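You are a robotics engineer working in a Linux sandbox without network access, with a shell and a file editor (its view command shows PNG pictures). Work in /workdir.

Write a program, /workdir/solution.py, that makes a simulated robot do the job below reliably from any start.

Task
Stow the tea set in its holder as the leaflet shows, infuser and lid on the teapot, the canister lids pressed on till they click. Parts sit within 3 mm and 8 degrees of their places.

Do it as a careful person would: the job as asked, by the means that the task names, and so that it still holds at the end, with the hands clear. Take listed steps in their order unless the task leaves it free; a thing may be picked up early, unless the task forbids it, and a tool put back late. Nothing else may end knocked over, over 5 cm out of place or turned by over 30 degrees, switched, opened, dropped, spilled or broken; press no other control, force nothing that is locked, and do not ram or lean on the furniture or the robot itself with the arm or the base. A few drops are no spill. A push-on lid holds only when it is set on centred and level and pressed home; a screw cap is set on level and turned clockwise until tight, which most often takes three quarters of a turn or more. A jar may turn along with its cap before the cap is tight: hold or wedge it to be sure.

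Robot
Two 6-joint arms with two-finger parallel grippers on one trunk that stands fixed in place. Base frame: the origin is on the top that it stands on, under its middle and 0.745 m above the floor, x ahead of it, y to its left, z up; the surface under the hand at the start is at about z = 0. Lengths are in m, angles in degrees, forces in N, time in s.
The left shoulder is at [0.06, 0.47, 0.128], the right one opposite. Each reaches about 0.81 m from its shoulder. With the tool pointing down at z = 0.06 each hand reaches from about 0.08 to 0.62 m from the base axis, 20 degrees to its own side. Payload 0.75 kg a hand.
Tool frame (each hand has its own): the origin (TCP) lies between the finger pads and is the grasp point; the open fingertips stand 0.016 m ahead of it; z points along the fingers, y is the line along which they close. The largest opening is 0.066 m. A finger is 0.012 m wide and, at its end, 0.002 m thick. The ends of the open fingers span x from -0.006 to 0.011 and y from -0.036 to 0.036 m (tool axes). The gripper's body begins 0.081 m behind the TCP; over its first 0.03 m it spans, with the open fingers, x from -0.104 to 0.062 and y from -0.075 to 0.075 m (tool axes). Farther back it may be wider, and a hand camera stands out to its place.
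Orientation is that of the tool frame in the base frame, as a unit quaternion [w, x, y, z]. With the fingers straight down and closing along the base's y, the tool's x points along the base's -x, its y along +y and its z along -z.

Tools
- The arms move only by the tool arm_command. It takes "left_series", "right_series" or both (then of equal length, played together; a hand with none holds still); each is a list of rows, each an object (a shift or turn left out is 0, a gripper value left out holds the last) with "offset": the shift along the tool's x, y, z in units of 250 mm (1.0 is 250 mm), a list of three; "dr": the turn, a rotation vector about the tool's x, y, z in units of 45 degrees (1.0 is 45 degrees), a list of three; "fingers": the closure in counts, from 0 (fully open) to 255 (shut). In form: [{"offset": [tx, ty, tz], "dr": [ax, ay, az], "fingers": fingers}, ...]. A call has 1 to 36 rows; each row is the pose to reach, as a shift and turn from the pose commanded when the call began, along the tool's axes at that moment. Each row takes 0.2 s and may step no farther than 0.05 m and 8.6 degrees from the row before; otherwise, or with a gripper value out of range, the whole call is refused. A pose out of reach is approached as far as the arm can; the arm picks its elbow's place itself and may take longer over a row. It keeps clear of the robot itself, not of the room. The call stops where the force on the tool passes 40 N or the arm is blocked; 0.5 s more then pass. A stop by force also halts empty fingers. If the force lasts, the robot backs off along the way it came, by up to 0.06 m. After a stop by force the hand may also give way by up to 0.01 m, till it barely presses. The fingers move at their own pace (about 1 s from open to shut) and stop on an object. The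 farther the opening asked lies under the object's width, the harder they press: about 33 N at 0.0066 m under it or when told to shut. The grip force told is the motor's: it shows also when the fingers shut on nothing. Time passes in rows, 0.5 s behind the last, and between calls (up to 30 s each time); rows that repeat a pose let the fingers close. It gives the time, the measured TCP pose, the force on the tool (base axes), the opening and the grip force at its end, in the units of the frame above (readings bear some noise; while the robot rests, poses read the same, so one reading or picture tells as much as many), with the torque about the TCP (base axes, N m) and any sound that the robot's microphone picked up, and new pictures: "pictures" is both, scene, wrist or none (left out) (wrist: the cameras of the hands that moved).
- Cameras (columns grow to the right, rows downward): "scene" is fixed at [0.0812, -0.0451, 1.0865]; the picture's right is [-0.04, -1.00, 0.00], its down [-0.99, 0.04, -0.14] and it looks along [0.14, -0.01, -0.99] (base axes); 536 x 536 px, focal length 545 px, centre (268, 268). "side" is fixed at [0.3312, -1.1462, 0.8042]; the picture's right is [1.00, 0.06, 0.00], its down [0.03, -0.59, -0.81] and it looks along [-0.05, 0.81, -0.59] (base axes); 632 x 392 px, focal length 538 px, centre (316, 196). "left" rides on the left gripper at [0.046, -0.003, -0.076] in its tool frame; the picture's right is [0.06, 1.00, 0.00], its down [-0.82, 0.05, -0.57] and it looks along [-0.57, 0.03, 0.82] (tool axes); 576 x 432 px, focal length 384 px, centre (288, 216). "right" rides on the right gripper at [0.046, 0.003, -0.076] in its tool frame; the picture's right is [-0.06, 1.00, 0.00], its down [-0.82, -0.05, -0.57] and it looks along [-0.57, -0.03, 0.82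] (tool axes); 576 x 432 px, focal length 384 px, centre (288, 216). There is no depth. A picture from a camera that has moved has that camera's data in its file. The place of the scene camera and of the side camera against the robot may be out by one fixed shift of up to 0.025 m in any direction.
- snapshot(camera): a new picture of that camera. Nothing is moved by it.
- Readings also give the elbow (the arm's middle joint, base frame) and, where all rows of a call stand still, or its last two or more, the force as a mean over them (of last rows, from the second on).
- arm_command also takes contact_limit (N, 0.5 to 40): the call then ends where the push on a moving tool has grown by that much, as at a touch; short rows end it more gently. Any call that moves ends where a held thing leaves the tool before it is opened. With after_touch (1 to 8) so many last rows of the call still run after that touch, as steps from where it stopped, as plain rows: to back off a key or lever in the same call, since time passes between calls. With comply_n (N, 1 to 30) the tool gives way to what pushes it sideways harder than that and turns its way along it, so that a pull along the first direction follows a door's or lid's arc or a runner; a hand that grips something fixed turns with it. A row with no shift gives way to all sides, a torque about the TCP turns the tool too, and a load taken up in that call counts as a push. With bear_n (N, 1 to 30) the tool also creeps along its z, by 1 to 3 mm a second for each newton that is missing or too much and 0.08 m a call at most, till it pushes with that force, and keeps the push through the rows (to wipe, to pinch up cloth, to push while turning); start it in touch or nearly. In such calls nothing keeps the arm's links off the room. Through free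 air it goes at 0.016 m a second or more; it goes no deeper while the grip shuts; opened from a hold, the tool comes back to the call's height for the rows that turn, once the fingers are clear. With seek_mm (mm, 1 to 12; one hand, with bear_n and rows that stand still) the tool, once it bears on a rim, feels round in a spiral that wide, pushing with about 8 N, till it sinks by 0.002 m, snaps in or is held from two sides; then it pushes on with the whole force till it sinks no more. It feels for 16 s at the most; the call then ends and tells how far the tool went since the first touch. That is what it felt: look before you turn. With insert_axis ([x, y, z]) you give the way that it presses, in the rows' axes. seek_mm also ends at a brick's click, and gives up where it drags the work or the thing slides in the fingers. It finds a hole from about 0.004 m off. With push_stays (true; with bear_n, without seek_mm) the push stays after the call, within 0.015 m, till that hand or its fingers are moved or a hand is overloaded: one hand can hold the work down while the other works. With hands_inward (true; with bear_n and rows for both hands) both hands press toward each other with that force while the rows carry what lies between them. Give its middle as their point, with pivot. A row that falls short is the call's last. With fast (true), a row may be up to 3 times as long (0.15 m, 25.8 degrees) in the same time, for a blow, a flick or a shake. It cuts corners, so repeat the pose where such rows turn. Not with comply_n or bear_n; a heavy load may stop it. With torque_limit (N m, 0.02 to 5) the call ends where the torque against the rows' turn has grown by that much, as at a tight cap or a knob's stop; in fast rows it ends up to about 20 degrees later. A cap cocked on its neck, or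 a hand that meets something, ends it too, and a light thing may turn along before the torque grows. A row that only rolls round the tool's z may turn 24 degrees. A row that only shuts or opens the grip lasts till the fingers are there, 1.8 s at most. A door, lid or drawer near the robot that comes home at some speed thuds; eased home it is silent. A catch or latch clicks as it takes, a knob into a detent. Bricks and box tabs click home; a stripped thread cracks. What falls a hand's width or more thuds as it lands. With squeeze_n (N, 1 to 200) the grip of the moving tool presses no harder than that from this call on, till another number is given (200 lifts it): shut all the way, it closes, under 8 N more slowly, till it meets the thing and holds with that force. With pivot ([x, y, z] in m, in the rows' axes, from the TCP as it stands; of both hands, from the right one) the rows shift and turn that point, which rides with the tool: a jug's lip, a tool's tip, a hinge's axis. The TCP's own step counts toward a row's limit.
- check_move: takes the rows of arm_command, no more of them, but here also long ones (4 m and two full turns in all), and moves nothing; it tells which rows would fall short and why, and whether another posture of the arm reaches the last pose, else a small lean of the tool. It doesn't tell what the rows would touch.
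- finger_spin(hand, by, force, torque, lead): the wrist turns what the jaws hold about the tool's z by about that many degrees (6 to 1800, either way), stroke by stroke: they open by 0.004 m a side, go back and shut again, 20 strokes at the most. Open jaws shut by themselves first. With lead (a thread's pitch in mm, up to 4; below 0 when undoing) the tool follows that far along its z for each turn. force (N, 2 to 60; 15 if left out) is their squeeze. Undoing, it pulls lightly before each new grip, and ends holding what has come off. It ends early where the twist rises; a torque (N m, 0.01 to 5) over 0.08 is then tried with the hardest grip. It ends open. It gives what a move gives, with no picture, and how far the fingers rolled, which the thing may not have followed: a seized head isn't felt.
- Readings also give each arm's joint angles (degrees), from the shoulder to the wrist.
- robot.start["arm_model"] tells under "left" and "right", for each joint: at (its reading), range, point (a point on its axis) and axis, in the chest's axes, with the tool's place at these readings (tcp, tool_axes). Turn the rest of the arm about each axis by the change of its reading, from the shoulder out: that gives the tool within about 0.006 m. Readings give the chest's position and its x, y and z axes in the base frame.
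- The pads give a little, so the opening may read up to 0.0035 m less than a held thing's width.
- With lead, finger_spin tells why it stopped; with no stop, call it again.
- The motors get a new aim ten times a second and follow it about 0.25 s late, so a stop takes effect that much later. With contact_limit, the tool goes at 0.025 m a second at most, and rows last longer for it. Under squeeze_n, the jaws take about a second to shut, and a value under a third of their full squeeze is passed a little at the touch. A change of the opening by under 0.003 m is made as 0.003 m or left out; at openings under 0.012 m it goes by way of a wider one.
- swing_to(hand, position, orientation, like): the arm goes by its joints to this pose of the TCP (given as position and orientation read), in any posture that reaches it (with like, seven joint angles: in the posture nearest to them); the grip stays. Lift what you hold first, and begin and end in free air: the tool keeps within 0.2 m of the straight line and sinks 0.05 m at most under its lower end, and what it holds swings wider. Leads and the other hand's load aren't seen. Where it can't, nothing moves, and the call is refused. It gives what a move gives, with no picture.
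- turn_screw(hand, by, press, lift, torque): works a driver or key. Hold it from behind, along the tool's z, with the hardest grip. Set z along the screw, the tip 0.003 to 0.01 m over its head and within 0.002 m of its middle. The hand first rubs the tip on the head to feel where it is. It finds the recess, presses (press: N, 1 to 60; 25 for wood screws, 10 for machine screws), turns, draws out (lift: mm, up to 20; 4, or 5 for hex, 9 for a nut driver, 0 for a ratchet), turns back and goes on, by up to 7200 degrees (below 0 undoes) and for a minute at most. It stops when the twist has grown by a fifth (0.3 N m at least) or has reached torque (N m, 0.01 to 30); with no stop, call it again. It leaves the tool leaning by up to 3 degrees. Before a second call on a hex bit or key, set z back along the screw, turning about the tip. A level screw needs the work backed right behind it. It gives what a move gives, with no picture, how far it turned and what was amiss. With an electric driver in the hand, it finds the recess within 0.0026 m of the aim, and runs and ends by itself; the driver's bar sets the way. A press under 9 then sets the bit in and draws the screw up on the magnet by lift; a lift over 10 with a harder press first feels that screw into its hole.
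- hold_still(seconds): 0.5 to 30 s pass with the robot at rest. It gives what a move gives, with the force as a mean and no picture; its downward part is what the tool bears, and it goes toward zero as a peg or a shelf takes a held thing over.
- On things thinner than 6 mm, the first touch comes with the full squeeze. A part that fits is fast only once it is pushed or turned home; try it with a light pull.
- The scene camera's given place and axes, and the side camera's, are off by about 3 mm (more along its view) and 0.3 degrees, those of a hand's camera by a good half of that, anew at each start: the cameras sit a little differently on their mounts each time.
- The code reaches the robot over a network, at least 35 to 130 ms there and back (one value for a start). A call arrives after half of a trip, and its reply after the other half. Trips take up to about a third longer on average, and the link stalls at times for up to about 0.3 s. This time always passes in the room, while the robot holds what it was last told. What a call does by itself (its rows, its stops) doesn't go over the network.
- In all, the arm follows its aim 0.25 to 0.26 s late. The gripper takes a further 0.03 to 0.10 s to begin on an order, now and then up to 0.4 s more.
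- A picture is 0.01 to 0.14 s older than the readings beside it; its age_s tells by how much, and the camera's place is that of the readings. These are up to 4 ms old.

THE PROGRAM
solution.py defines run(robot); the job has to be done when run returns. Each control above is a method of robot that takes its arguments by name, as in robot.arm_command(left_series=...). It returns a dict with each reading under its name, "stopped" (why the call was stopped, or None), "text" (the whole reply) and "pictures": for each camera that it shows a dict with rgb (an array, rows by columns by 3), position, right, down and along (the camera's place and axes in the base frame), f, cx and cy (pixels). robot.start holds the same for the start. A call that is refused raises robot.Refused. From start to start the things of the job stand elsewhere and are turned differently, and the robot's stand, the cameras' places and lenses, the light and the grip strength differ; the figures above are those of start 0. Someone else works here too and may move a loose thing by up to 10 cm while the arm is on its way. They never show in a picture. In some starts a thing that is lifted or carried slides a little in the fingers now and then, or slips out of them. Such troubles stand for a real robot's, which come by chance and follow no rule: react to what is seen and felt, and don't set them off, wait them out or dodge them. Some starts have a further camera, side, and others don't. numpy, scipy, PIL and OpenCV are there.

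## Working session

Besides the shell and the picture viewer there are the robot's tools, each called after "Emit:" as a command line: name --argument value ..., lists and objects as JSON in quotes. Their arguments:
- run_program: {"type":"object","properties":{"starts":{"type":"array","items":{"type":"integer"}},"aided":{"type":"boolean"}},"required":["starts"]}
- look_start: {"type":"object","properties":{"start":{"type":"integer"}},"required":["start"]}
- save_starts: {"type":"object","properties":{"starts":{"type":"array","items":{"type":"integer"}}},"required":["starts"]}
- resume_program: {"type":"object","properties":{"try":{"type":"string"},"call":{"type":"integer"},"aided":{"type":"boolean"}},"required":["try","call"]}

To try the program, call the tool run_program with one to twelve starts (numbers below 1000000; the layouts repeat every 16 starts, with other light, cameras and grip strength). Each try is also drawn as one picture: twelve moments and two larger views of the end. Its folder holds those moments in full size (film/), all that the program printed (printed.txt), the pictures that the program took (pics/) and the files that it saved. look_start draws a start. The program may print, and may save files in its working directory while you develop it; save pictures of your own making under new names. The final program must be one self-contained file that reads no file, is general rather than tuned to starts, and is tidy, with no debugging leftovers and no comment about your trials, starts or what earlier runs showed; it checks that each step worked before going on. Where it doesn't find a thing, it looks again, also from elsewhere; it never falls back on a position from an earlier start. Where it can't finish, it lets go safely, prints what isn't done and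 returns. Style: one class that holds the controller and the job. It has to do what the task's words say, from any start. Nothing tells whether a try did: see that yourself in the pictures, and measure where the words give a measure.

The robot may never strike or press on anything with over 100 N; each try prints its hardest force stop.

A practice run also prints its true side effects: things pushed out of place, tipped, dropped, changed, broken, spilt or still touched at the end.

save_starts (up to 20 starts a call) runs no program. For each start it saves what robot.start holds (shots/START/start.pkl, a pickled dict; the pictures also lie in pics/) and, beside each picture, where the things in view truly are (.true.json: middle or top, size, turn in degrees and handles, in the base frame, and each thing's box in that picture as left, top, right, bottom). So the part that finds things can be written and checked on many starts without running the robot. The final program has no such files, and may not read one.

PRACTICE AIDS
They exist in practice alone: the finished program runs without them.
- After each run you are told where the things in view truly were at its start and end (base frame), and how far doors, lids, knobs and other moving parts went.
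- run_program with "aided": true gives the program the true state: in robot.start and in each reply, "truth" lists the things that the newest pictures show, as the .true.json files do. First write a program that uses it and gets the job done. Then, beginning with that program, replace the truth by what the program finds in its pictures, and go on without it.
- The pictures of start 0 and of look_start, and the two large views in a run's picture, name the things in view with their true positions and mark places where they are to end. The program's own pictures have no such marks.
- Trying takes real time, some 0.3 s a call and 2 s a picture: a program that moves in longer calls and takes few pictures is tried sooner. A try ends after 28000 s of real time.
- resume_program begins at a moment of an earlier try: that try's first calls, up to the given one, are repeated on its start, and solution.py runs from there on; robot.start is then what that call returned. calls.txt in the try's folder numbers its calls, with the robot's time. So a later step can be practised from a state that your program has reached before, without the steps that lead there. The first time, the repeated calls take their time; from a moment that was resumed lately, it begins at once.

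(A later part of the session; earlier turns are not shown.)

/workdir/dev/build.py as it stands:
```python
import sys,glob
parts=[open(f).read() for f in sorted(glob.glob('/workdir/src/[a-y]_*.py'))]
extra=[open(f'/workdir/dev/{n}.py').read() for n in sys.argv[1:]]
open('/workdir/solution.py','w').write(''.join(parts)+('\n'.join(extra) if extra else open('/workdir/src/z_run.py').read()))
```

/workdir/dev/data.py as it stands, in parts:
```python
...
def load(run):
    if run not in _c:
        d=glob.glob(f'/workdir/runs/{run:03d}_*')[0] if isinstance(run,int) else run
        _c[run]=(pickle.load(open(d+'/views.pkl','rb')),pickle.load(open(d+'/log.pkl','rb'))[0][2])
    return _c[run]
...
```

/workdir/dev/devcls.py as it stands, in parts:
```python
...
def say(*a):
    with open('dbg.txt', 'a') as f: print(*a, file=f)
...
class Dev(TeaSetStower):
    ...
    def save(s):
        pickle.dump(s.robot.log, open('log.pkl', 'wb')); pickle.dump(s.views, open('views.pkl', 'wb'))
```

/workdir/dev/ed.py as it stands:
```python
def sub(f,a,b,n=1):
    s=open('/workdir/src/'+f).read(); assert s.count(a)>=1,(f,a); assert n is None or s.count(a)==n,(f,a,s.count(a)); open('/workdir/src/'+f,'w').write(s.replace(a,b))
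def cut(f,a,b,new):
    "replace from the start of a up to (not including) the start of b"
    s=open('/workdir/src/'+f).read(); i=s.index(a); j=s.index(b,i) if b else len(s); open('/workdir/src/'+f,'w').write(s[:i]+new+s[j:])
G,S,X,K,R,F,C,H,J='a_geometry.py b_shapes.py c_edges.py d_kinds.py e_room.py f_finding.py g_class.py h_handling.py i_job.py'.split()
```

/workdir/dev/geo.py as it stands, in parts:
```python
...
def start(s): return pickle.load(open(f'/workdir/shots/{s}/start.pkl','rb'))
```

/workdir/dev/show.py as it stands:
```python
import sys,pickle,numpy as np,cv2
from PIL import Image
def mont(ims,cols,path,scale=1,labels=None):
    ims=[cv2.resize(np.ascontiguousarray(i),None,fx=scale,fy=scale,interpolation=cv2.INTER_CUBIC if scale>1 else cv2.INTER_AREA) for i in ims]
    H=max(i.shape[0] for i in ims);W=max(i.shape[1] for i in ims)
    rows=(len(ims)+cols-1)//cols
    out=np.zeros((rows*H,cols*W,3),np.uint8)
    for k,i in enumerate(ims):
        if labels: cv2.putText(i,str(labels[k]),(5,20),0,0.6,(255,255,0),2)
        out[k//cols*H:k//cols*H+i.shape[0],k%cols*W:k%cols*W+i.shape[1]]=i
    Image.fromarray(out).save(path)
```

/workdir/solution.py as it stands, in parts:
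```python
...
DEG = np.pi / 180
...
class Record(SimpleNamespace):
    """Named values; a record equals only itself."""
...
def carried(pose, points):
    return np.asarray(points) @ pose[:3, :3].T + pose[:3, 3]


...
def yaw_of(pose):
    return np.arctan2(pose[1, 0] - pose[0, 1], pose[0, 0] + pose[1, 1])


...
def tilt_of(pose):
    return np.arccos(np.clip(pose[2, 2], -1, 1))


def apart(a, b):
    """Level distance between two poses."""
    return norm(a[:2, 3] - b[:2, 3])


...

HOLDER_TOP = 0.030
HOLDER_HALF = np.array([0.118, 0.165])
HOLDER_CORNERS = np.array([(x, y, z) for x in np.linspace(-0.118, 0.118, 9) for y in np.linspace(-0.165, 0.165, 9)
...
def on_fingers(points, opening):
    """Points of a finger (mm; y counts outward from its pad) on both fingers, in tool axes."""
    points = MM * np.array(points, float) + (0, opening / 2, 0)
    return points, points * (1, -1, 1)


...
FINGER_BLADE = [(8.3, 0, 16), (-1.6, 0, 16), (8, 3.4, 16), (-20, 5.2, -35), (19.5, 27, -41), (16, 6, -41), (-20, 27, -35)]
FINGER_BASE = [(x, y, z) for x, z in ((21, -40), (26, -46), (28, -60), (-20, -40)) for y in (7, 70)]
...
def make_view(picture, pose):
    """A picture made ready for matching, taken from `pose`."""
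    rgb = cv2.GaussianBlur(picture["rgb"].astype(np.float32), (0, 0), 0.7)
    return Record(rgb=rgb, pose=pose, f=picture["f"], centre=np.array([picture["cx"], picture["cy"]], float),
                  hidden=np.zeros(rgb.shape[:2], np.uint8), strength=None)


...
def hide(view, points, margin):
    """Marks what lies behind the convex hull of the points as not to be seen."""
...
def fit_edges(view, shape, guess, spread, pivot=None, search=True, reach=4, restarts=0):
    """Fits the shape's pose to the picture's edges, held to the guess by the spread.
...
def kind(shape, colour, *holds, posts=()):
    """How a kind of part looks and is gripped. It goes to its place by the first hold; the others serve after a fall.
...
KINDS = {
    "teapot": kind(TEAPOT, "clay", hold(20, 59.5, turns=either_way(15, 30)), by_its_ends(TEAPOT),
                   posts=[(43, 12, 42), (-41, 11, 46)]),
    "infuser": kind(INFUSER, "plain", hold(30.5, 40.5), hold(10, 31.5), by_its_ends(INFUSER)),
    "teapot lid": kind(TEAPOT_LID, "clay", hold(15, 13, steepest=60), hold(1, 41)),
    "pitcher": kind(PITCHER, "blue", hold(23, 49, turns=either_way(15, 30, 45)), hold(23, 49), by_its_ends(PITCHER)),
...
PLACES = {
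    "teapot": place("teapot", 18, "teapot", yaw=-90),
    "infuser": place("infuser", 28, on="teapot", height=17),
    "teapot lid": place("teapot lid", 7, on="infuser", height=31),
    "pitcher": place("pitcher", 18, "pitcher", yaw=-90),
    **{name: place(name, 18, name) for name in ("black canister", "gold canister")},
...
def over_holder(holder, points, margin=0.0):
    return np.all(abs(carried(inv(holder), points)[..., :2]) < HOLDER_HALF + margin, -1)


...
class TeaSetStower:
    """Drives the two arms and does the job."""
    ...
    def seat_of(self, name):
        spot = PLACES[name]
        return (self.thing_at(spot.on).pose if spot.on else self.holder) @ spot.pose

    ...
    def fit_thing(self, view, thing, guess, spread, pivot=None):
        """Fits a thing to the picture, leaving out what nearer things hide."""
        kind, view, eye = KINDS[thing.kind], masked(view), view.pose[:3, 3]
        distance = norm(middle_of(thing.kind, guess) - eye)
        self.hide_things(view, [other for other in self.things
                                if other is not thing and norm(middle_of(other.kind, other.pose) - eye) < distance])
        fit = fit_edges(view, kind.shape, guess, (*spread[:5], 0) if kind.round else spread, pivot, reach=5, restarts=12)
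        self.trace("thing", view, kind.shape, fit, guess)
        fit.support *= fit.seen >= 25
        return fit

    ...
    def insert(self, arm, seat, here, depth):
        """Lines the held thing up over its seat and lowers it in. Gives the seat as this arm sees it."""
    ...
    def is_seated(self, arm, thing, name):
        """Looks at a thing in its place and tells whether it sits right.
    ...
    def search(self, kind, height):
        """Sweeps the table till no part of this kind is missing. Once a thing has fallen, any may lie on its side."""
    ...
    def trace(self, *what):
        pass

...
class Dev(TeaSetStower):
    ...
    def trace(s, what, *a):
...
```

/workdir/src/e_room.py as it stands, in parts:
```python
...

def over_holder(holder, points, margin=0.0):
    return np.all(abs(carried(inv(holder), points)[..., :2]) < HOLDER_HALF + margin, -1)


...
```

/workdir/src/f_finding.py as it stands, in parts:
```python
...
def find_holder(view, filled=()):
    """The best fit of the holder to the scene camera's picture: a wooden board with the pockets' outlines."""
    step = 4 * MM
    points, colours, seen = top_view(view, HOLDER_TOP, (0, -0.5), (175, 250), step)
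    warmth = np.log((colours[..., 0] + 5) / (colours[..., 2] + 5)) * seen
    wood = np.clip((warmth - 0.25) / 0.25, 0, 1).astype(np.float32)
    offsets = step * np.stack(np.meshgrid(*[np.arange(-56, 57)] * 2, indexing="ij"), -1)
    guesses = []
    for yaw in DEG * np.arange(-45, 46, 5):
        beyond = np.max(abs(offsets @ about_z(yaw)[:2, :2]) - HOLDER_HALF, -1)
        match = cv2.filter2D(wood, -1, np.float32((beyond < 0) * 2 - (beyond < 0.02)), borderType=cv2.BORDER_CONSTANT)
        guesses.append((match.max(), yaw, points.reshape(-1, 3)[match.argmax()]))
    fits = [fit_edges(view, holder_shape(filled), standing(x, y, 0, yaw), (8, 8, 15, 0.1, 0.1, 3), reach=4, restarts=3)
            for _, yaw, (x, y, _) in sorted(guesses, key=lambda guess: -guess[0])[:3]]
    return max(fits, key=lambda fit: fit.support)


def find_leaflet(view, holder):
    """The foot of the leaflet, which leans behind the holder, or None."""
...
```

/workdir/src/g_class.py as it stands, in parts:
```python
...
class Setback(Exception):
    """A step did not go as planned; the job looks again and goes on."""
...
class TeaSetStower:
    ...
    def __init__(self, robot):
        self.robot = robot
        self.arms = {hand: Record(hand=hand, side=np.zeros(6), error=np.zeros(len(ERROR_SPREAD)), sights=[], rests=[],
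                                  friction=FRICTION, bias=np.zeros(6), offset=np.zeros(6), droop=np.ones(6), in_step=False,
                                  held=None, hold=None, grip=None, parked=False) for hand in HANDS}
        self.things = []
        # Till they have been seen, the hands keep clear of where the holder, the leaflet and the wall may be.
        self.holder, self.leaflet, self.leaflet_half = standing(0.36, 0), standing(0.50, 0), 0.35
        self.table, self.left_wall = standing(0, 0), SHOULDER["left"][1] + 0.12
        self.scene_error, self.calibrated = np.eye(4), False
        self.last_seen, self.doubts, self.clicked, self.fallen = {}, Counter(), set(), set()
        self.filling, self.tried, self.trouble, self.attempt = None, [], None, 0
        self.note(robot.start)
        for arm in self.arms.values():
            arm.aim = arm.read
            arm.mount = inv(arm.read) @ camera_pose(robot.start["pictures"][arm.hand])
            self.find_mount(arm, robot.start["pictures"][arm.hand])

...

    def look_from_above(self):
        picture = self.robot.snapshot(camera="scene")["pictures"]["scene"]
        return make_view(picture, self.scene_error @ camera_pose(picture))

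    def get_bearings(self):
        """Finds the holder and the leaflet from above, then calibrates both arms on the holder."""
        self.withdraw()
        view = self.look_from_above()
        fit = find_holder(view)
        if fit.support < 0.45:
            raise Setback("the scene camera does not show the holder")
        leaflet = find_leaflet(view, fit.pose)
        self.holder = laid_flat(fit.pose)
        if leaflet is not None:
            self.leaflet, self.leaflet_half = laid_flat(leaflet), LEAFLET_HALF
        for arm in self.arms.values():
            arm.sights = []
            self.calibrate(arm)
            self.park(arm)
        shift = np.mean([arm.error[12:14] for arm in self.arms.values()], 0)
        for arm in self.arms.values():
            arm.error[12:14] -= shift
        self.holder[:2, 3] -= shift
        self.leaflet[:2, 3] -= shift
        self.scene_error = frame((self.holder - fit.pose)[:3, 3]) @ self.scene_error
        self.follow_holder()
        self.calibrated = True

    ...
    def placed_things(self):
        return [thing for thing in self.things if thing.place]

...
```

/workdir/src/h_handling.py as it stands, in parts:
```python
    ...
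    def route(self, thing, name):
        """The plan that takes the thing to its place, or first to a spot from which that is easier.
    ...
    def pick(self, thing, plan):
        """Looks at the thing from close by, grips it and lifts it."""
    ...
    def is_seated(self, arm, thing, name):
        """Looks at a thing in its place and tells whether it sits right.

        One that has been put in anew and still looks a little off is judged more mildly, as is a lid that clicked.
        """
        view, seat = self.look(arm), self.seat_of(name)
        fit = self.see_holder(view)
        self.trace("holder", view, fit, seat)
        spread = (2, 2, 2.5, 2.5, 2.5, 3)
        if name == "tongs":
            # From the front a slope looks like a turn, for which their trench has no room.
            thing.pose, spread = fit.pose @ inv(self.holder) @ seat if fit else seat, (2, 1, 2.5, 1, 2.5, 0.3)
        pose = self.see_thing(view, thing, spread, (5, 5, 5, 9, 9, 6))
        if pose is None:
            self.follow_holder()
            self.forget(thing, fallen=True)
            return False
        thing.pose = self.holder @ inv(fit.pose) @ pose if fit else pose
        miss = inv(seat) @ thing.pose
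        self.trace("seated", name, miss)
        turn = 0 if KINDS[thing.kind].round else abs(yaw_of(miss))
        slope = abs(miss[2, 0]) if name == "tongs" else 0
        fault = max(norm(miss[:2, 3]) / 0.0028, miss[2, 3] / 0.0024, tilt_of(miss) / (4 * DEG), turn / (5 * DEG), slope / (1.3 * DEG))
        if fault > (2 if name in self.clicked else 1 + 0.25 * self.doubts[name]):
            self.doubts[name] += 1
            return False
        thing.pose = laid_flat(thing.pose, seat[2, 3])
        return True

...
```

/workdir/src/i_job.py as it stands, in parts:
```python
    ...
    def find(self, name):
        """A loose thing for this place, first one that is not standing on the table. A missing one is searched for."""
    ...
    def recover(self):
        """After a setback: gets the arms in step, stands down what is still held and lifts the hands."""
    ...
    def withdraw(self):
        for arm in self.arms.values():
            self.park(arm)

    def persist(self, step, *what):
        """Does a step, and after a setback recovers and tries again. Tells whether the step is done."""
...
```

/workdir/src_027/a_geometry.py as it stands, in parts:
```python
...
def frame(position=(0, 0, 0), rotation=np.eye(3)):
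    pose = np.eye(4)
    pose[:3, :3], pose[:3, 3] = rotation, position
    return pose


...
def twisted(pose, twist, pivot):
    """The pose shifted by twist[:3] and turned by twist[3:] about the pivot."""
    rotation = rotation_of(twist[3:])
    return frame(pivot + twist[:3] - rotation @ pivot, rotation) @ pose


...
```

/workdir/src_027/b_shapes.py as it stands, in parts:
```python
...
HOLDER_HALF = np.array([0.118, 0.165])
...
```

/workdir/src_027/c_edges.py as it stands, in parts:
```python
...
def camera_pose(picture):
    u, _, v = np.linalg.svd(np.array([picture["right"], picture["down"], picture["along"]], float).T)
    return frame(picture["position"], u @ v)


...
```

View /workdir/v/a.png

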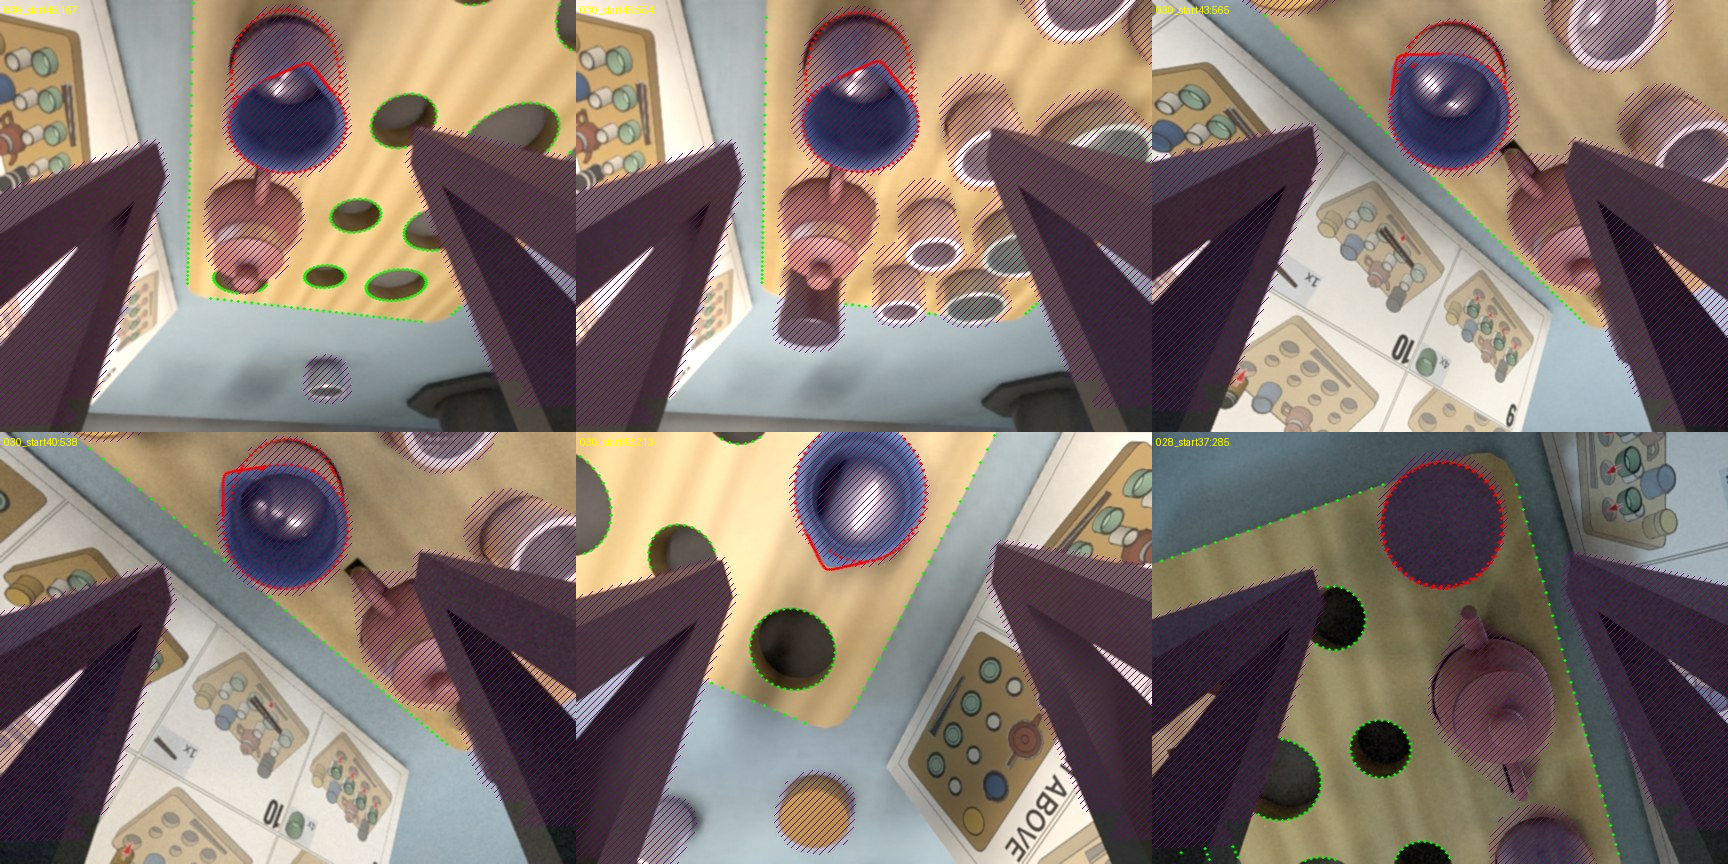

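```bash
cd /workdir; cat dev/t42.py; cat dev/t41.py | head -40
```

```text
import sys,re,glob,pickle,json
sys.path.insert(0,'/workdir')
from solution import *
np.set_printoptions(linewidth=200,suppress=True,precision=1)
def d6(T): return np.r_[T[:3,3]*1e3,vector_of(T[:3,:3])/DEG]
for pat in sys.argv[1:]:
  for d in sorted(glob.glob(f'/workdir/runs/{pat}*')):
    try: L=[l for l in open(d+'/dbg.txt') if 'SEATED tongs' in l]
    except: continue
    if not L: continue
    V=pickle.load(open(d+'/views.pkl','rb')); st=pickle.load(open(d+'/log.pkl','rb'))[0][2]
    for l in L:
        n=int(l.split()[0]); v=V[n]; pic=dict(st['pictures'][v['hand']],rgb=v['rgb'])
        view=make_view(pic,v['pose']); view.tool=v['tool']
        for part in (FINGER_BLADE,FINGER_BASE):
            for p in on_fingers(part,v['width']): hide(view,carried(view.tool,p),4)
        s=TeaSetStower.__new__(TeaSetStower); s.holder=v['holder']; s.things=[Record(kind=k,pose=p,place=pl) for k,p,pl in v['things']]
        t=[x for x in s.things if x.kind=='tongs'][0]; seat=s.holder@PLACES['tongs'].pose
        h=s.see_holder(view); here=h.pose@inv(s.holder)@seat if h else seat
        f=s.fit_thing(view,t,here,(2,1,2.5,1,2.5,0.3))
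        print(d[-11:],n,'h',h and '%.2f/%d'%(h.support,h.seen),'%.2f'%f.support,d6(inv(here)@f.pose),l[l.find('TRUE'):].strip())
"offline examine on the pairs of close views that runs took"
from data import *
import sys,re,time
from multiprocessing import Pool
from PIL import Image
def stower(D):
    s=TeaSetStower.__new__(TeaSetStower); s.leaflet=D['leaflet']; s.holder=D['holder']; s.table=standing(0,s.holder[1,3]); s.leaflet_half=0.21; s.arms={}
    s.things=[Record(kind=a,pose=b,place=c,doubtful=False,evidence=0) for a,b,c in D['things']]; return s
def job(a):
    d,k,ns,true=a; raw=[view(d,n) for n in ns]; s=stower(raw[0].d)
    aim=lambda t: norm(project(raw[0],middle_of(k,t.pose))-(288,110))
    t=min(s.loose_things(k),key=aim); t.doubtful=True; it=iter(raw); out={}
    s.face=lambda *a: Record(); s.look=lambda arm: next(it); s.tool=lambda arm: np.eye(4)
    s.trace=lambda what,*a: out.update({what:a}); t0=time.time(); s.examine(t); _,vs,rs,best=out['examined']
    alt={}
    for r in rs: key=int(round(tilt_of(r[0].pose)/DEG/30)*30); alt[key]=max(alt.get(key,0),round(sum(map(evidence,r))))
    txt='%s %s %s %s'%(d[-2:],k,ns[0],'YES' if t in s.things else 'no ')+' %s '%(middle_of(k,best[0].pose)*1e3).round()+' '.join('t%.0f %.2f/%.0f'%(tilt_of(f.pose)/DEG,f.support,evidence(f)) for f in best)+' %s %s %.0fs'%(alt,true,time.time()-t0)
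    ims=[cv2.resize(crop(v,frame(middle_of(k,f.pose)),draw(v,KINDS[k].shape,f.pose,scale=1),1,90,0),(150,150)).copy() for v,f in zip(vs,best)]
    cv2.putText(ims[0],f'{d[-2:]}:{ns[0]}',(2,12),0,0.4,(255,255,0)); return txt,np.hstack(ims)
if __name__=='__main__':
    A=[]
    for d in sorted(glob.glob('/workdir/runs/'+sys.argv[1]+'*')):
        seen=[]
        for l in open(d+'/dbg.txt'):
            m=re.search(r"EXAMINED (.*?) \[(\d+), (\d+)\] \['\[(.*?)\].*\} ?(.*)",l)
            if m:
                p=np.array(m[4].split(),float)
                if sum(norm(p-q)<15 for q in seen)<2 and (len(sys.argv)<3 or any(a in m[1] for a in sys.argv[2:])): A.append((d,m[1],[int(m[2]),int(m[3])],m[5]))
                seen.append(p)
    cv2.setNumThreads(1); R=Pool(2).map(job,A,1); tiles=[r[1] for r in R]; print('\n'.join(r[0] for r in R))
    while len(tiles)%6: tiles.append(0*tiles[0])
    Image.fromarray(np.vstack([np.hstack(tiles[i:i+6]) for i in range(0,len(tiles),6)])).save('/workdir/v/a.png')
```

```bash
cd /workdir; cp -r src src_030; python dev/build.py; cp solution.py dev/old_sol.py; cd dev; python - <<'E'
from ed import *
sub(S,'''HOLDER_TOP = 0.030
''','''def upper_part(shape, height):
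    def outline(eye):
        points, tangents = shape.outline(eye)
        return points[points[:, 2] > height], tangents[points[:, 2] > height]

    return Record(outline=outline, rising=shape.rising)


HOLDER_TOP = 0.030
''')
sub(H,'''        """Fits a thing to the picture, leaving out what nearer things hide."""''','''        """Fits a thing to the picture, leaving out what nearer things and the holder hide."""''')
sub(H,'''        fit = fit_edges(view, kind.shape, guess, (*spread[:5], 0) if kind.round else spread, pivot, reach=5, restarts=12)
        self.trace("thing", view, kind.shape, fit, guess)
''','''        sunk = over_holder(self.holder, guess[:3, 3]) and tilt_of(guess) < 10 * DEG
        shape = upper_part(kind.shape, HOLDER_TOP - guess[2, 3]) if sunk else kind.shape
        fit = fit_edges(view, shape, guess, (*spread[:5], 0) if kind.round else spread, pivot, reach=5, restarts=12)
        self.trace("thing", view, shape, fit, guess)
''')
E
cat > t48.py <<'E'
"offline is_seated"
import sys,re,glob,pickle,importlib,collections,numpy as np
sys.path.insert(0,'/workdir'); sys.path.insert(0,'/workdir/dev')
from multiprocessing import Pool
M=importlib.import_module(sys.argv[1]); globals().update({k:v for k,v in vars(M).items() if not k.startswith('__')})
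np.set_printoptions(linewidth=200,suppress=True,precision=1)
def job(d):
    cv2.setNumThreads(1); out=[]
    L=[l for l in open(d+'/dbg.txt') if 'SEATED' in l]
    V=pickle.load(open(d+'/views.pkl','rb')); st=pickle.load(open(d+'/log.pkl','rb'))[0][2]
    for l in L:
        n=int(l.split()[0]); name=re.search(r'SEATED (.*?) \[',l)[1]
        if n not in V: continue
        v=V[n]; pic=dict(st['pictures'][v['hand']],rgb=v['rgb'])
        view=make_view(pic,v['pose']); view.tool=v['tool']
        for part in (FINGER_BLADE,FINGER_BASE):
            for p in on_fingers(part,v['width']): hide(view,carried(view.tool,p),4)
        s=TeaSetStower.__new__(TeaSetStower); s.holder=v['holder']; s.things=[Record(kind=k,pose=p,place=pl) for k,p,pl in v['things']]
        s.doubts=Counter(); s.clicked={'black lid','gold lid'}; s.look=lambda arm:view; got={}; s.trace=lambda w,*a: got.update({w:a}); s.follow_holder=lambda:0; s.last_seen={}; s.fallen=set()
        seat=s.seat_of(name); t=min((x for x in s.things if x.kind==PLACES[name].kind),key=lambda x:apart(x.pose,seat))
        ok=s.is_seated(None,t,name); m=got['seated'][1] if 'seated' in got else np.full((4,4),np.nan)
        out.append((PLACES[name].kind,d[-11:],n,ok,norm(m[:2,3])*1e3,m[2,3]*1e3,tilt_of(m)/DEG,abs(yaw_of(m))/DEG,got['thing'][2].support))
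    return out
if __name__=='__main__':
    R=sum(Pool(2).map(job,[d for p in sys.argv[2:] for d in sorted(glob.glob(f'/workdir/runs/{p}*'))],1),[])
    for k in KINDS:
        v=np.array([r[4:] for r in R if r[0]==k]); q=lambda c: np.percentile(v[:,c],[0,50,90,100])
        print('%-15s'%k,len(v),'xy',q(0),'z',q(1),'tilt',q(2),'sup',q(4)*100,'yaw' ,q(3) if k in('teapot','pitcher','tongs') else '')
    for r in R:
        if not r[3]: print(r[:3],np.array(r[4:]))
E
cd ..; python dev/build.py; cd dev; time python t48.py old_sol 028 030; python t48.py solution 028 030
```

```text
teapot          16 xy [0.1 0.9 1.7 2. ] z [-0.3  0.8  1.   1.2] tilt [0.1 0.3 0.4 0.5] sup [66.3 76.1 83.8 88.5] yaw [0.  0.2 0.8 1. ]
infuser         16 xy [0.2 1.  2.  2.3] z [-0.2  0.4  1.1  1.5] tilt [0.1 0.5 0.7 0.8] sup [62.9 79.7 87.1 91.2] yaw 
teapot lid      36 xy [0.1 0.7 1.2 1.8] z [-0.9  0.5  2.3  2.8] tilt [0.1 1.  1.7 2.3] sup [62.  74.7 83.1 85.4] yaw 
pitcher         34 xy [0.1 0.8 1.7 4. ] z [-3.5  0.   0.4  0.8] tilt [0.1 0.3 0.7 2.7] sup [66.7 78.5 85.8 88.8] yaw [0.  0.7 1.8 2. ]
black canister  16 xy [0.1 0.9 1.5 1.7] z [-1.2 -0.2  0.3  0.6] tilt [0.2 0.7 1.5 1.8] sup [71.1 80.2 81.9 88.3] yaw 
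gold canister   16 xy [0.3 1.  1.4 1.4] z [-0.6  0.4  0.8  0.9] tilt [0.2 1.  1.8 2.5] sup [71.9 76.7 82.3 83.1] yaw 
black lid       35 xy [0.3 0.7 1.4 2. ] z [-0.5  0.5  1.1  2.7] tilt [0.2 0.5 2.  3.7] sup [65.7 77.8 82.7 84.9] yaw 
gold lid        34 xy [0.2 0.9 1.4 1.8] z [-0.5  0.3  0.9  1.2] tilt [0.2 0.5 1.  1.8] sup [67.6 78.2 81.3 86.5] yaw 
aroma cup       132 xy [0.  0.9 1.7 2.6] z [-1.1  0.3  0.6  1.1] tilt [0.  0.6 1.2 2.3] sup [77.  86.5 91.1 96.9] yaw 
tasting cup     132 xy [0.1 0.7 1.4 2.2] z [0.  0.6 0.8 1. ] tilt [0.  0.2 0.4 0.8] sup [82.8 89.1 91.7 94.8] yaw 
tongs           36 xy [0.2 1.2 2.  2.4] z [-0.8 -0.3  0.6  0.7] tilt [0.1 0.5 0.7 0.8] sup [63.  73.3 76.1 77.1] yaw [0.  0.  0.  0.1]
('teapot lid', '030_start40', 136) [ 0.2  2.6  1.3 44.9  0.7]
('teapot lid', '030_start42', 159) [ 0.3  2.8  1.2 30.3  0.7]
('teapot lid', '030_start43', 136) [ 0.4  2.6  1.6 14.5  0.8]
('pitcher', '030_start45', 554) [ 4.  -3.5  2.2  1.7  0.7]
teapot          16 xy [0.3 0.8 1.6 1.9] z [-0.5  0.9  1.1  1.2] tilt [0.1 0.4 0.5 0.8] sup [73.4 81.5 87.5 87.8] yaw [0.  0.2 0.8 1. ]
infuser         16 xy [0.2 1.  2.  2.3] z [-0.2  0.4  1.1  1.5] tilt [0.1 0.5 0.7 0.8] sup [62.8 79.7 87.1 91.2] yaw 
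teapot lid      36 xy [0.1 0.7 1.2 1.8] z [-0.9  0.5  2.3  2.8] tilt [0.1 1.  1.7 2.3] sup [62.  74.7 83.1 85.4] yaw 
pitcher         34 xy [0.2 1.  1.9 2.7] z [-2.9  0.2  0.4  0.8] tilt [0.  0.4 1.6 2.8] sup [76.  81.  86.9 88.2] yaw [0.  0.8 1.7 2.4]
black canister  16 xy [0.  0.5 1.  1.5] z [-1.2 -0.3  0.3  0.6] tilt [0.1 0.3 0.7 1.2] sup [77.6 82.9 85.4 86.5] yaw 
gold canister   16 xy [0.  0.6 0.8 1.7] z [-0.6  0.3  0.7  0.8] tilt [0.  0.3 0.5 1. ] sup [78.2 80.5 83.  83.8] yaw 
black lid       35 xy [0.3 0.7 1.4 2. ] z [-0.5  0.5  1.1  2.7] tilt [0.2 0.5 2.  3.7] sup [65.7 77.8 82.7 84.9] yaw 
gold lid        34 xy [0.2 0.9 1.4 1.8] z [-0.5  0.3  0.9  1.2] tilt [0.2 0.5 1.  1.8] sup [67.6 78.2 81.3 86.5] yaw 
aroma cup       132 xy [0.1 0.8 1.6 3.3] z [-0.9  0.4  0.6  1.1] tilt [0.  0.3 0.5 1.3] sup [81.3 91.1 94.1 96.9] yaw 
tasting cup     132 xy [0.  0.7 1.4 2.2] z [0.1 0.6 0.9 1.1] tilt [0.  0.2 0.4 0.8] sup [83.1 89.6 92.5 94.8] yaw 
tongs           36 xy [0.2 1.1 2.  2.4] z [-0.7 -0.3  0.6  0.7] tilt [0.1 0.5 0.7 0.8] sup [81.  93.6 96.8 98.1] yaw [0. 0. 0. 0.]
('teapot lid', '030_start40', 136) [ 0.2  2.6  1.3 44.9  0.7]
('teapot lid', '030_start42', 159) [ 0.3  2.8  1.2 30.3  0.7]
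('teapot lid', '030_start43', 136) [ 0.4  2.6  1.6 14.5  0.8]
('aroma cup', '030_start47', 533) [ 3.3 -0.9  0.2 45.4  0.9]
real	0m55.522s
user	1m39.754s
sys	0m6.649s
```

```bash
cd /workdir; grep -H "SEATED tongs" runs/0[12]*/dbg.txt | awk '{ if ($0 ~ /TRUE/) print }' | sed 's/runs.//; s/.dbg.txt//' | awk -F'TRUE' '{split($2,a,/[][ ]+/); if (a[4]>1 || $2 !~ /tilt 0/) print}' | cut -c1-170; ls runs/*/views.pkl | wc -l; ls runs/*/views.pkl | head -3; df -h . | tail -1
```

```text
026_start30: 874 2242.0 SEATED tongs [ 0.73 -2.17 -6.66  8.39  0.22 -2.52] tilt 8.4 TRUE [-16.34  -6.66   6.  ] yaw -12 tilt 90
69
runs/006_start13/views.pkl
runs/007_start13/views.pkl
runs/008_start13/views.pkl
/dev/vda        252G   14G   68G  17% /
```

```bash
cd /workdir; for f in runs/0[12]*/dbg.txt; do grep -H -A1 "SEATED" $f | grep -B1 "SETBACK" | grep SEATED; done | sed 's/runs.//; s/.dbg.txt//' | cut -c1-160
```

```text
020_start2: 664 1029.8 SEATED tongs [-1.96  1.43  3.56  0.03  0.41 -0.31] tilt 0.4
020_start3: 145  256.4 SEATED pitcher [-0.99  0.68 -3.05  2.04  0.55 -1.27] tilt 2.1
020_start4: 956 1435.7 SEATED tongs [ 0.04  0.28  3.03 -0.42  2.38  0.11] tilt 2.4
021_start8: 437  696.8 SEATED tasting cup 2 [ 0.41  0.26  3.71  1.12 -4.35 15.16] tilt 4.5
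021_start9: 451  743.9 SEATED tongs [-0.14  0.01  5.29  1.52  1.27 -0.36] tilt 2.0
022_start15: 508  788.2 SEATED tongs [ 2.66 -1.   -0.89  0.17 -2.54  1.1 ] tilt 2.5
022_start19: 558  888.5 SEATED tongs [ 1.16 -0.02  3.61 -0.53 -1.31 -0.31] tilt 1.4
022_start19: 616 1002.4 SEATED pitcher [-0.51 -0.37  0.31  0.08  0.21 -1.44] tilt 0.2
022_start19: 651 1081.6 SEATED tasting cup 2 [ -0.67   0.31   0.83   0.15  -0.3  -30.47] tilt 0.3
024_start20: 141  234.5 SEATED tasting cup 2 [  0.03   0.11   4.45   4.61  -0.87 -30.4 ] tilt 4.6 
026_start29: 396  756.9 SEATED gold lid [  2.53  -2.44  -3.81   1.74  -1.46 -75.22] tilt 2.1 
026_start30: 874 2242.0 SEATED tongs [ 0.73 -2.17 -6.66  8.39  0.22 -2.52] tilt 8.4 TRUE [-16.34  -6.66   6.  ] yaw -12 tilt 90
028_start34: 543  848.6 SEATED tongs [ 0.25  1.58 -0.35  1.02 -1.5  -1.87] tilt 1.8 TRUE [ 0.98 -0.34  0.  ] yaw 0 tilt 0
028_start35: 557  886.3 SEATED tongs [ 0.74  2.01 -0.91  0.74 -1.64 -1.92] tilt 1.8 TRUE [ 1.6  -2.42  0.  ] yaw 0 tilt 0
028_start36: 570  887.3 SEATED tongs [ 1.02  0.46  0.3   0.73 -1.42 -1.77] tilt 1.6 TRUE [ 1. -2.  0.] yaw 0 tilt 0
028_start37: 285  478.0 SEATED black lid [0.42 1.91 2.68 0.16 1.36 0.31] tilt 1.4 
```

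```bash
cd /workdir; cd dev; python - <<'E'
from ed import *
sub(H,'''        One that has been put in anew and still looks a little off is judged more mildly, as is a lid that clicked.
''','''        A part on another is judged more mildly, as their rims are easily mixed up, the more so after a click. So is
        a part that has been put in anew and still looks a little off.
''')
sub(H,'''        fault = max(norm(miss[:2, 3]) / 0.0028, miss[2, 3] / 0.0024, tilt_of(miss) / (4 * DEG), turn / (5 * DEG), slope / (1.3 * DEG))
        if fault > (2 if name in self.clicked else 1 + 0.25 * self.doubts[name]):
''','''        fault = max(norm(miss[:2, 3]) / 0.0035, miss[2, 3] / 0.0024,
                    tilt_of(miss) / (4 * DEG), turn / (5 * DEG), slope / (1.3 * DEG))
        if fault > 1 + 0.5 * bool(PLACES[name].on) + 0.5 * (name in self.clicked) + 0.25 * self.doubts[name]:
''')
E
cd ..; ls runs/030_start42; cat runs/030_start42/printed.txt; tail -5 runs/030_start42/calls.txt; ls runs/*.* 2>/dev/null | head
```

```text
calls.txt
dbg.txt
dv
film
film.png
log.pkl
pics
printed.txt
solution.py
views.pkl
The tea set is stowed.
597 976.4 s arm_command
598 976.4 s snapshot
599 980.6 s arm_command
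600 981.8 s arm_command
601 983.0 s arm_command
```

```bash
cd /workdir; grep -h "^holder" runs/02[0-9]*/dbg.txt runs/030*/dbg.txt | awk '{print $NF}' | sort | uniq -c; for f in runs/02[4-9]*/dbg.txt runs/030*/dbg.txt; do grep -m1 " above " $f; done | awk '{printf "%.2f/%.2f ", $4, $5}'; echo; grep -h " above " runs/02[4-9]*/dbg.txt runs/030*/dbg.txt | awk '$1>60{printf "%.2f/%.2f/%.2f ", $4, $5, $6}'; ls shots | wc -l; cat dev/data.py | head -40; cat dev/x_drop.py
```

```text
     51 0.21
0.99/0.99 0.99/0.99 0.99/0.99 0.99/0.99 0.99/0.99 0.99/0.99 0.99/0.99 0.99/0.99 0.99/0.99 0.99/0.99 0.99/0.99 0.99/0.99 0.99/0.99 0.99/0.99 0.99/0.99 0.99/0.99 0.98/0.98 0.99/0.99 0.99/0.99 0.99/0.99 0.99/0.99 0.99/0.99 0.99/0.99 0.99/0.99 0.99/0.99 0.99/0.99 0.99/0.99 0.99/0.99 0.99/0.99 
0.80/0.80/0.01 0.77/0.77/0.01 0.77/0.77/0.01 0.95/0.95/0.02 0.95/0.95/0.02 0.95/0.95/0.03 0.94/0.94/0.03 0.94/0.94/0.03 0.96/0.96/0.02 0.96/0.96/0.02 0.92/0.92/0.02 0.94/0.94/0.06 0.94/0.94/0.06 0.94/0.94/0.02 0.94/0.94/0.02 0.96/0.96/0.02 0.96/0.96/0.02 0.81/0.81/0.01 0.82/0.82/0.01 0.95/0.95/0.03 0.95/0.96/0.02 0.95/0.95/0.01 0.95/0.95/0.04 0.94/0.94/0.05 0.96/0.96/0.03 0.96/0.96/0.03 0.90/0.90/0.04 0.96/0.96/0.02 0.96/0.96/0.02 0.94/0.94/0.02 0.94/0.94/0.02 0.93/0.93/0.01 0.96/0.96/0.01 0.95/0.95/0.02 0.94/0.94/0.01 0.94/0.94/0.01 0.94/0.94/0.00 0.95/0.95/0.01 16
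from refine import *
from show import mont
import glob
_c={}
def load(run):
    if run not in _c:
        d=glob.glob(f'/workdir/runs/{run:03d}_*')[0] if isinstance(run,int) else run
        _c[run]=(pickle.load(open(d+'/views.pkl','rb')),pickle.load(open(d+'/log.pkl','rb'))[0][2])
    return _c[run]
def view(run,n,mask=True):
    V,st=load(run); d=V[n]; p=st['pictures'][d['hand']]
    v=make_view(dict(rgb=d['rgb'],f=p['f'],cx=p['cx'],cy=p['cy']),d['pose']); v.tool=d['tool']; v.d=d; v.width=d['width']
    if mask:
        for part in (FINGER_BLADE,FINGER_BASE):
            for pts in on_fingers(part,d['width']): hide(v,carried(v.tool,pts),4)
    return v
def rect(v,P,xr=(-36,36),zr=(-6,66),res=10,axis=None):
    eye=carried(inv(P),v.pose[:3,3]); d=unit(eye[:2]); side=np.array([-d[1],d[0],0]) if axis is None else np.array(axis,float)
    xs=np.arange(xr[0],xr[1],1/res)+0.5/res; zs=np.arange(zr[1],zr[0],-1/res)-0.5/res
    pts=(xs[None,:,None]*side+zs[:,None,None]*UP)*MM
    uv=project(v,carried(P,pts)); im=cv2.remap(v.rgb,(uv-0.5).astype(np.float32),None,cv2.INTER_CUBIC)
    lo,hi=np.percentile(im,[1,99.8]); im=np.clip((im-lo)/(hi-lo),0,1)**0.7*255; im=im.astype(np.uint8).copy()
    for x in range(-100,101,5):
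        for z in range(-10,71,5):
            p=(int((x-xr[0])*res),int((zr[1]-z)*res)); cv2.circle(im,p,2 if x%10==0 and z%10==0 else 1,(255,255,0) if x and z else (0,255,0),-1)
    return im

def drop(s, name, rng):
    k = PLACES[name].kind; t = s.find(name); on = rng.random() < ON_HOLDER; s.tried = []
    spots = [carried(s.holder, (rng.uniform(-.1, .03), rng.uniform(-.14, .14), 0.03)) for _ in range(12)] if on else list(itertools.islice(s.free_spots(t, np.array([rng.uniform(.15, .4), np.sign(t.pose[1, 3]) * 0.27, 0])), 6))
    spots = [p for p in spots if clearance(s.room(t), p[None] + 0.03 * UP)[0] > 0.028]
    for _ in range(30):
        if not spots: return
        tilt = rng.uniform(*TILTS.get(k, (50, 100))); R = tipped(k, tilt, 30); R = R[rng.integers(len(R))]
        p = s.plan(t, t.pose, resting(k, spots[rng.integers(len(spots))] + rng.uniform(.02, .04) * UP, R), 0, KINDS[k].holds[:1])
        if p.effort < 40: break
    else: return say('NO DROP', k)
    s.pick(t, p); arm = p.arm
    s.travel(arm, p.goal @ inv(arm.grip)); s.set_fingers(arm, FULL_OPENING); t.pose = s.tool(arm) @ arm.grip; arm.held = None; s.forget(t, fallen=True)
    s.glide(arm, s.tool(arm) @ frame((0, 0, -0.04)))
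    say('>>>>> DROP', k, 'on holder' if on else 'on table', 'tilt %.0f' % tilt, t.pose[:3, 3] * 1e3); s.trouble = Setback('dropped')
ON_HOLDER = 0.25
TILTS = {'teapot': (5, 25), 'tongs': (50, 60), 'teapot lid': (30, 100)}
DROPS = ['infuser', 'teapot lid', 'pitcher', 'gold lid', 'aroma cup 0', 'aroma cup 2', 'tasting cup 1', 'tasting cup 3', 'tongs']
def run(robot):
    s = Dev(robot); rng = np.random.default_rng(int(abs(robot.start['left_position'][0]) * 1e4))
    try:
        s.persist(s.get_bearings); s.persist(s.find_wall); s.persist(s.survey)
        for name in PLACES:
            if name not in DROPS + ['teapot', 'gold canister'] or PLACES[name].on in s.undone(): continue
            if name in DROPS: s.persist(drop, s, name, rng)
            say('<<<<< RESULT', name, s.persist(s.stow, name))
        s.persist(s.withdraw)
    except Exception: say(traceback.format_exc()); print(traceback.format_exc())
    finally: s.save()
```

```bash
cd /workdir/dev; python - <<'E'
from ed import *
sub(C,'''        self.scene_error, self.calibrated = np.eye(4), False
''','''        self.overseer, self.overseer_error, self.calibrated = "scene", np.eye(4), False
''')
cut(C,'    def look_from_above(self):','        leaflet = find_leaflet(view, fit.pose)','''    def look_from_above(self):
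        picture = self.robot.snapshot(camera=self.overseer)["pictures"][self.overseer]
        return make_view(picture, self.overseer_error @ camera_pose(picture))

    def spot_holder(self):
        """Tries the fixed cameras till one shows the holder. Gives its picture and the fit."""
        for camera in ("scene", "side"):
            if camera in self.robot.start["pictures"]:
                self.overseer, self.overseer_error = camera, np.eye(4)
                view = self.look_from_above()
                fit = find_holder(view)
                if fit.support > 0.45:
                    return view, fit
        raise Setback("no camera shows the holder")

    def get_bearings(self):
        """Finds the holder and the leaflet from above, then calibrates both arms on the holder."""
        self.withdraw()
        view, fit = self.spot_holder()
''')
sub(C,'''        self.scene_error = frame((self.holder - fit.pose)[:3, 3]) @ self.scene_error
''','''        self.overseer_error = frame((self.holder - fit.pose)[:3, 3])
''')
sub(F,"The best fit of the holder to the scene camera's picture:","The best fit of the holder to a fixed camera's picture:")
sub(R,'''def over_holder(holder, points, margin=0.0):
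    return np.all(abs(carried(inv(holder), points)[..., :2]) < HOLDER_HALF + margin, -1)''','''def over_holder(holder, points):
    return np.all(abs(carried(inv(holder), points)[..., :2]) < HOLDER_HALF, -1)''')
E
grep -n "over_holder(" ../src/*.py | cut -c1-150; grep -n "scene_error" ../src/*.py *.py
cat > x_fall.py <<'E'

class Dev2(Dev):
    def look_from_above(s):
        v = super().look_from_above()
        if s.overseer == 'scene' and 'side' in s.robot.start['pictures']: v.rgb[:] = 100
        return v
def run(robot):
    s = Dev2(robot)
    try:
        s.persist(s.get_bearings); say('OVERSEER', s.overseer); s.persist(s.find_wall); s.persist(s.survey)
        say('RESULT', s.persist(s.stow, 'teapot'))
        # belief of the holder is spoiled, as if it had been moved
        T = twisted(np.eye(4), np.r_[-0.02, 0.03, 0, 0, 0, 8 * DEG], s.holder[:3, 3]); s.holder = T @ s.holder
        for t in s.placed_things(): t.pose = T @ t.pose
        say('RESULT', s.persist(s.stow, 'infuser'))
        say('RESULT', s.persist(s.stow, 'aroma cup 0'))
        t = s.find('tasting cup 0'); p = s.route(t, 'tasting cup 0'); s.pick(t, p)
        say('LETGO'); s.attempt = 7; s.recover(); say('LETGO done')
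        say('RESULT', s.persist(s.stow, 'tasting cup 0'))
        s.persist(s.withdraw)
    except Exception: say(traceback.format_exc()); print(traceback.format_exc())
    finally: s.save()
E
cd ..; python dev/build.py devcls x_fall; python - <<'E'
import pickle,glob
for d in sorted(glob.glob('/workdir/runs/0[23][08]_*')):
    print(d[-7:], 'side' in pickle.load(open(d+'/log.pkl','rb'))[0][2]['pictures'], end='; ')
E
```

```text
../src/e_room.py:59:def over_holder(holder, points):
../src/e_room.py:79:    on_holder = over_holder(room.holder, fingers)
../src/f_finding.py:201:        yield high if over_holder(holder, high) else low
../src/g_class.py:439:        spot = np.r_[middle[:2], HOLDER_TOP * over_holder(self.holder, middle)]
../src/h_handling.py:112:        sunk = over_holder(self.holder, guess[:3, 3]) and tilt_of(guess) < 10 * DEG
old_sol.py:1021:        self.scene_error, self.calibrated = np.eye(4), False
old_sol.py:1257:        return make_view(picture, self.scene_error @ camera_pose(picture))
old_sol.py:1279:        self.scene_error = frame((self.holder - fit.pose)[:3, 3]) @ self.scene_error
_start0 True; _start1 True; _start2 True; _start3 True; _start4 True; _start5 True; start32 True; start33 True; start34 True; start35 True; start36 True; start37 True; start38 True; start39 True; start40 True; start42 True; start43 True; start44 True; start45 True; start46 True; start47 True; start53 True; 
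```

```bash
cd /workdir; ls runs | tail -3; grep -n "overseer" src/*.py | cut -c1-140; tail -22 solution.py; python -c "import ast;ast.parse(open('solution.py').read());print('parses')"
```

```text
030_start46
030_start47
030_start53
src/g_class.py:29:        self.overseer, self.overseer_error, self.calibrated = "scene", np.eye(4), False
src/g_class.py:264:        picture = self.robot.snapshot(camera=self.overseer)["pictures"][self.overseer]
src/g_class.py:265:        return make_view(picture, self.overseer_error @ camera_pose(picture))
src/g_class.py:271:                self.overseer, self.overseer_error = camera, np.eye(4)
src/g_class.py:295:        self.overseer_error = frame((self.holder - fit.pose)[:3, 3])

class Dev2(Dev):
    def look_from_above(s):
        v = super().look_from_above()
        if s.overseer == 'scene' and 'side' in s.robot.start['pictures']: v.rgb[:] = 100
        return v
def run(robot):
    s = Dev2(robot)
    try:
        s.persist(s.get_bearings); say('OVERSEER', s.overseer); s.persist(s.find_wall); s.persist(s.survey)
        say('RESULT', s.persist(s.stow, 'teapot'))
        # belief of the holder is spoiled, as if it had been moved
        T = twisted(np.eye(4), np.r_[-0.02, 0.03, 0, 0, 0, 8 * DEG], s.holder[:3, 3]); s.holder = T @ s.holder
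        for t in s.placed_things(): t.pose = T @ t.pose
        say('RESULT', s.persist(s.stow, 'infuser'))
        say('RESULT', s.persist(s.stow, 'aroma cup 0'))
        t = s.find('tasting cup 0'); p = s.route(t, 'tasting cup 0'); s.pick(t, p)
        say('LETGO'); s.attempt = 7; s.recover(); say('LETGO done')
        say('RESULT', s.persist(s.stow, 'tasting cup 0'))
        s.persist(s.withdraw)
    except Exception: say(traceback.format_exc()); print(traceback.format_exc())
    finally: s.save()
parses
```

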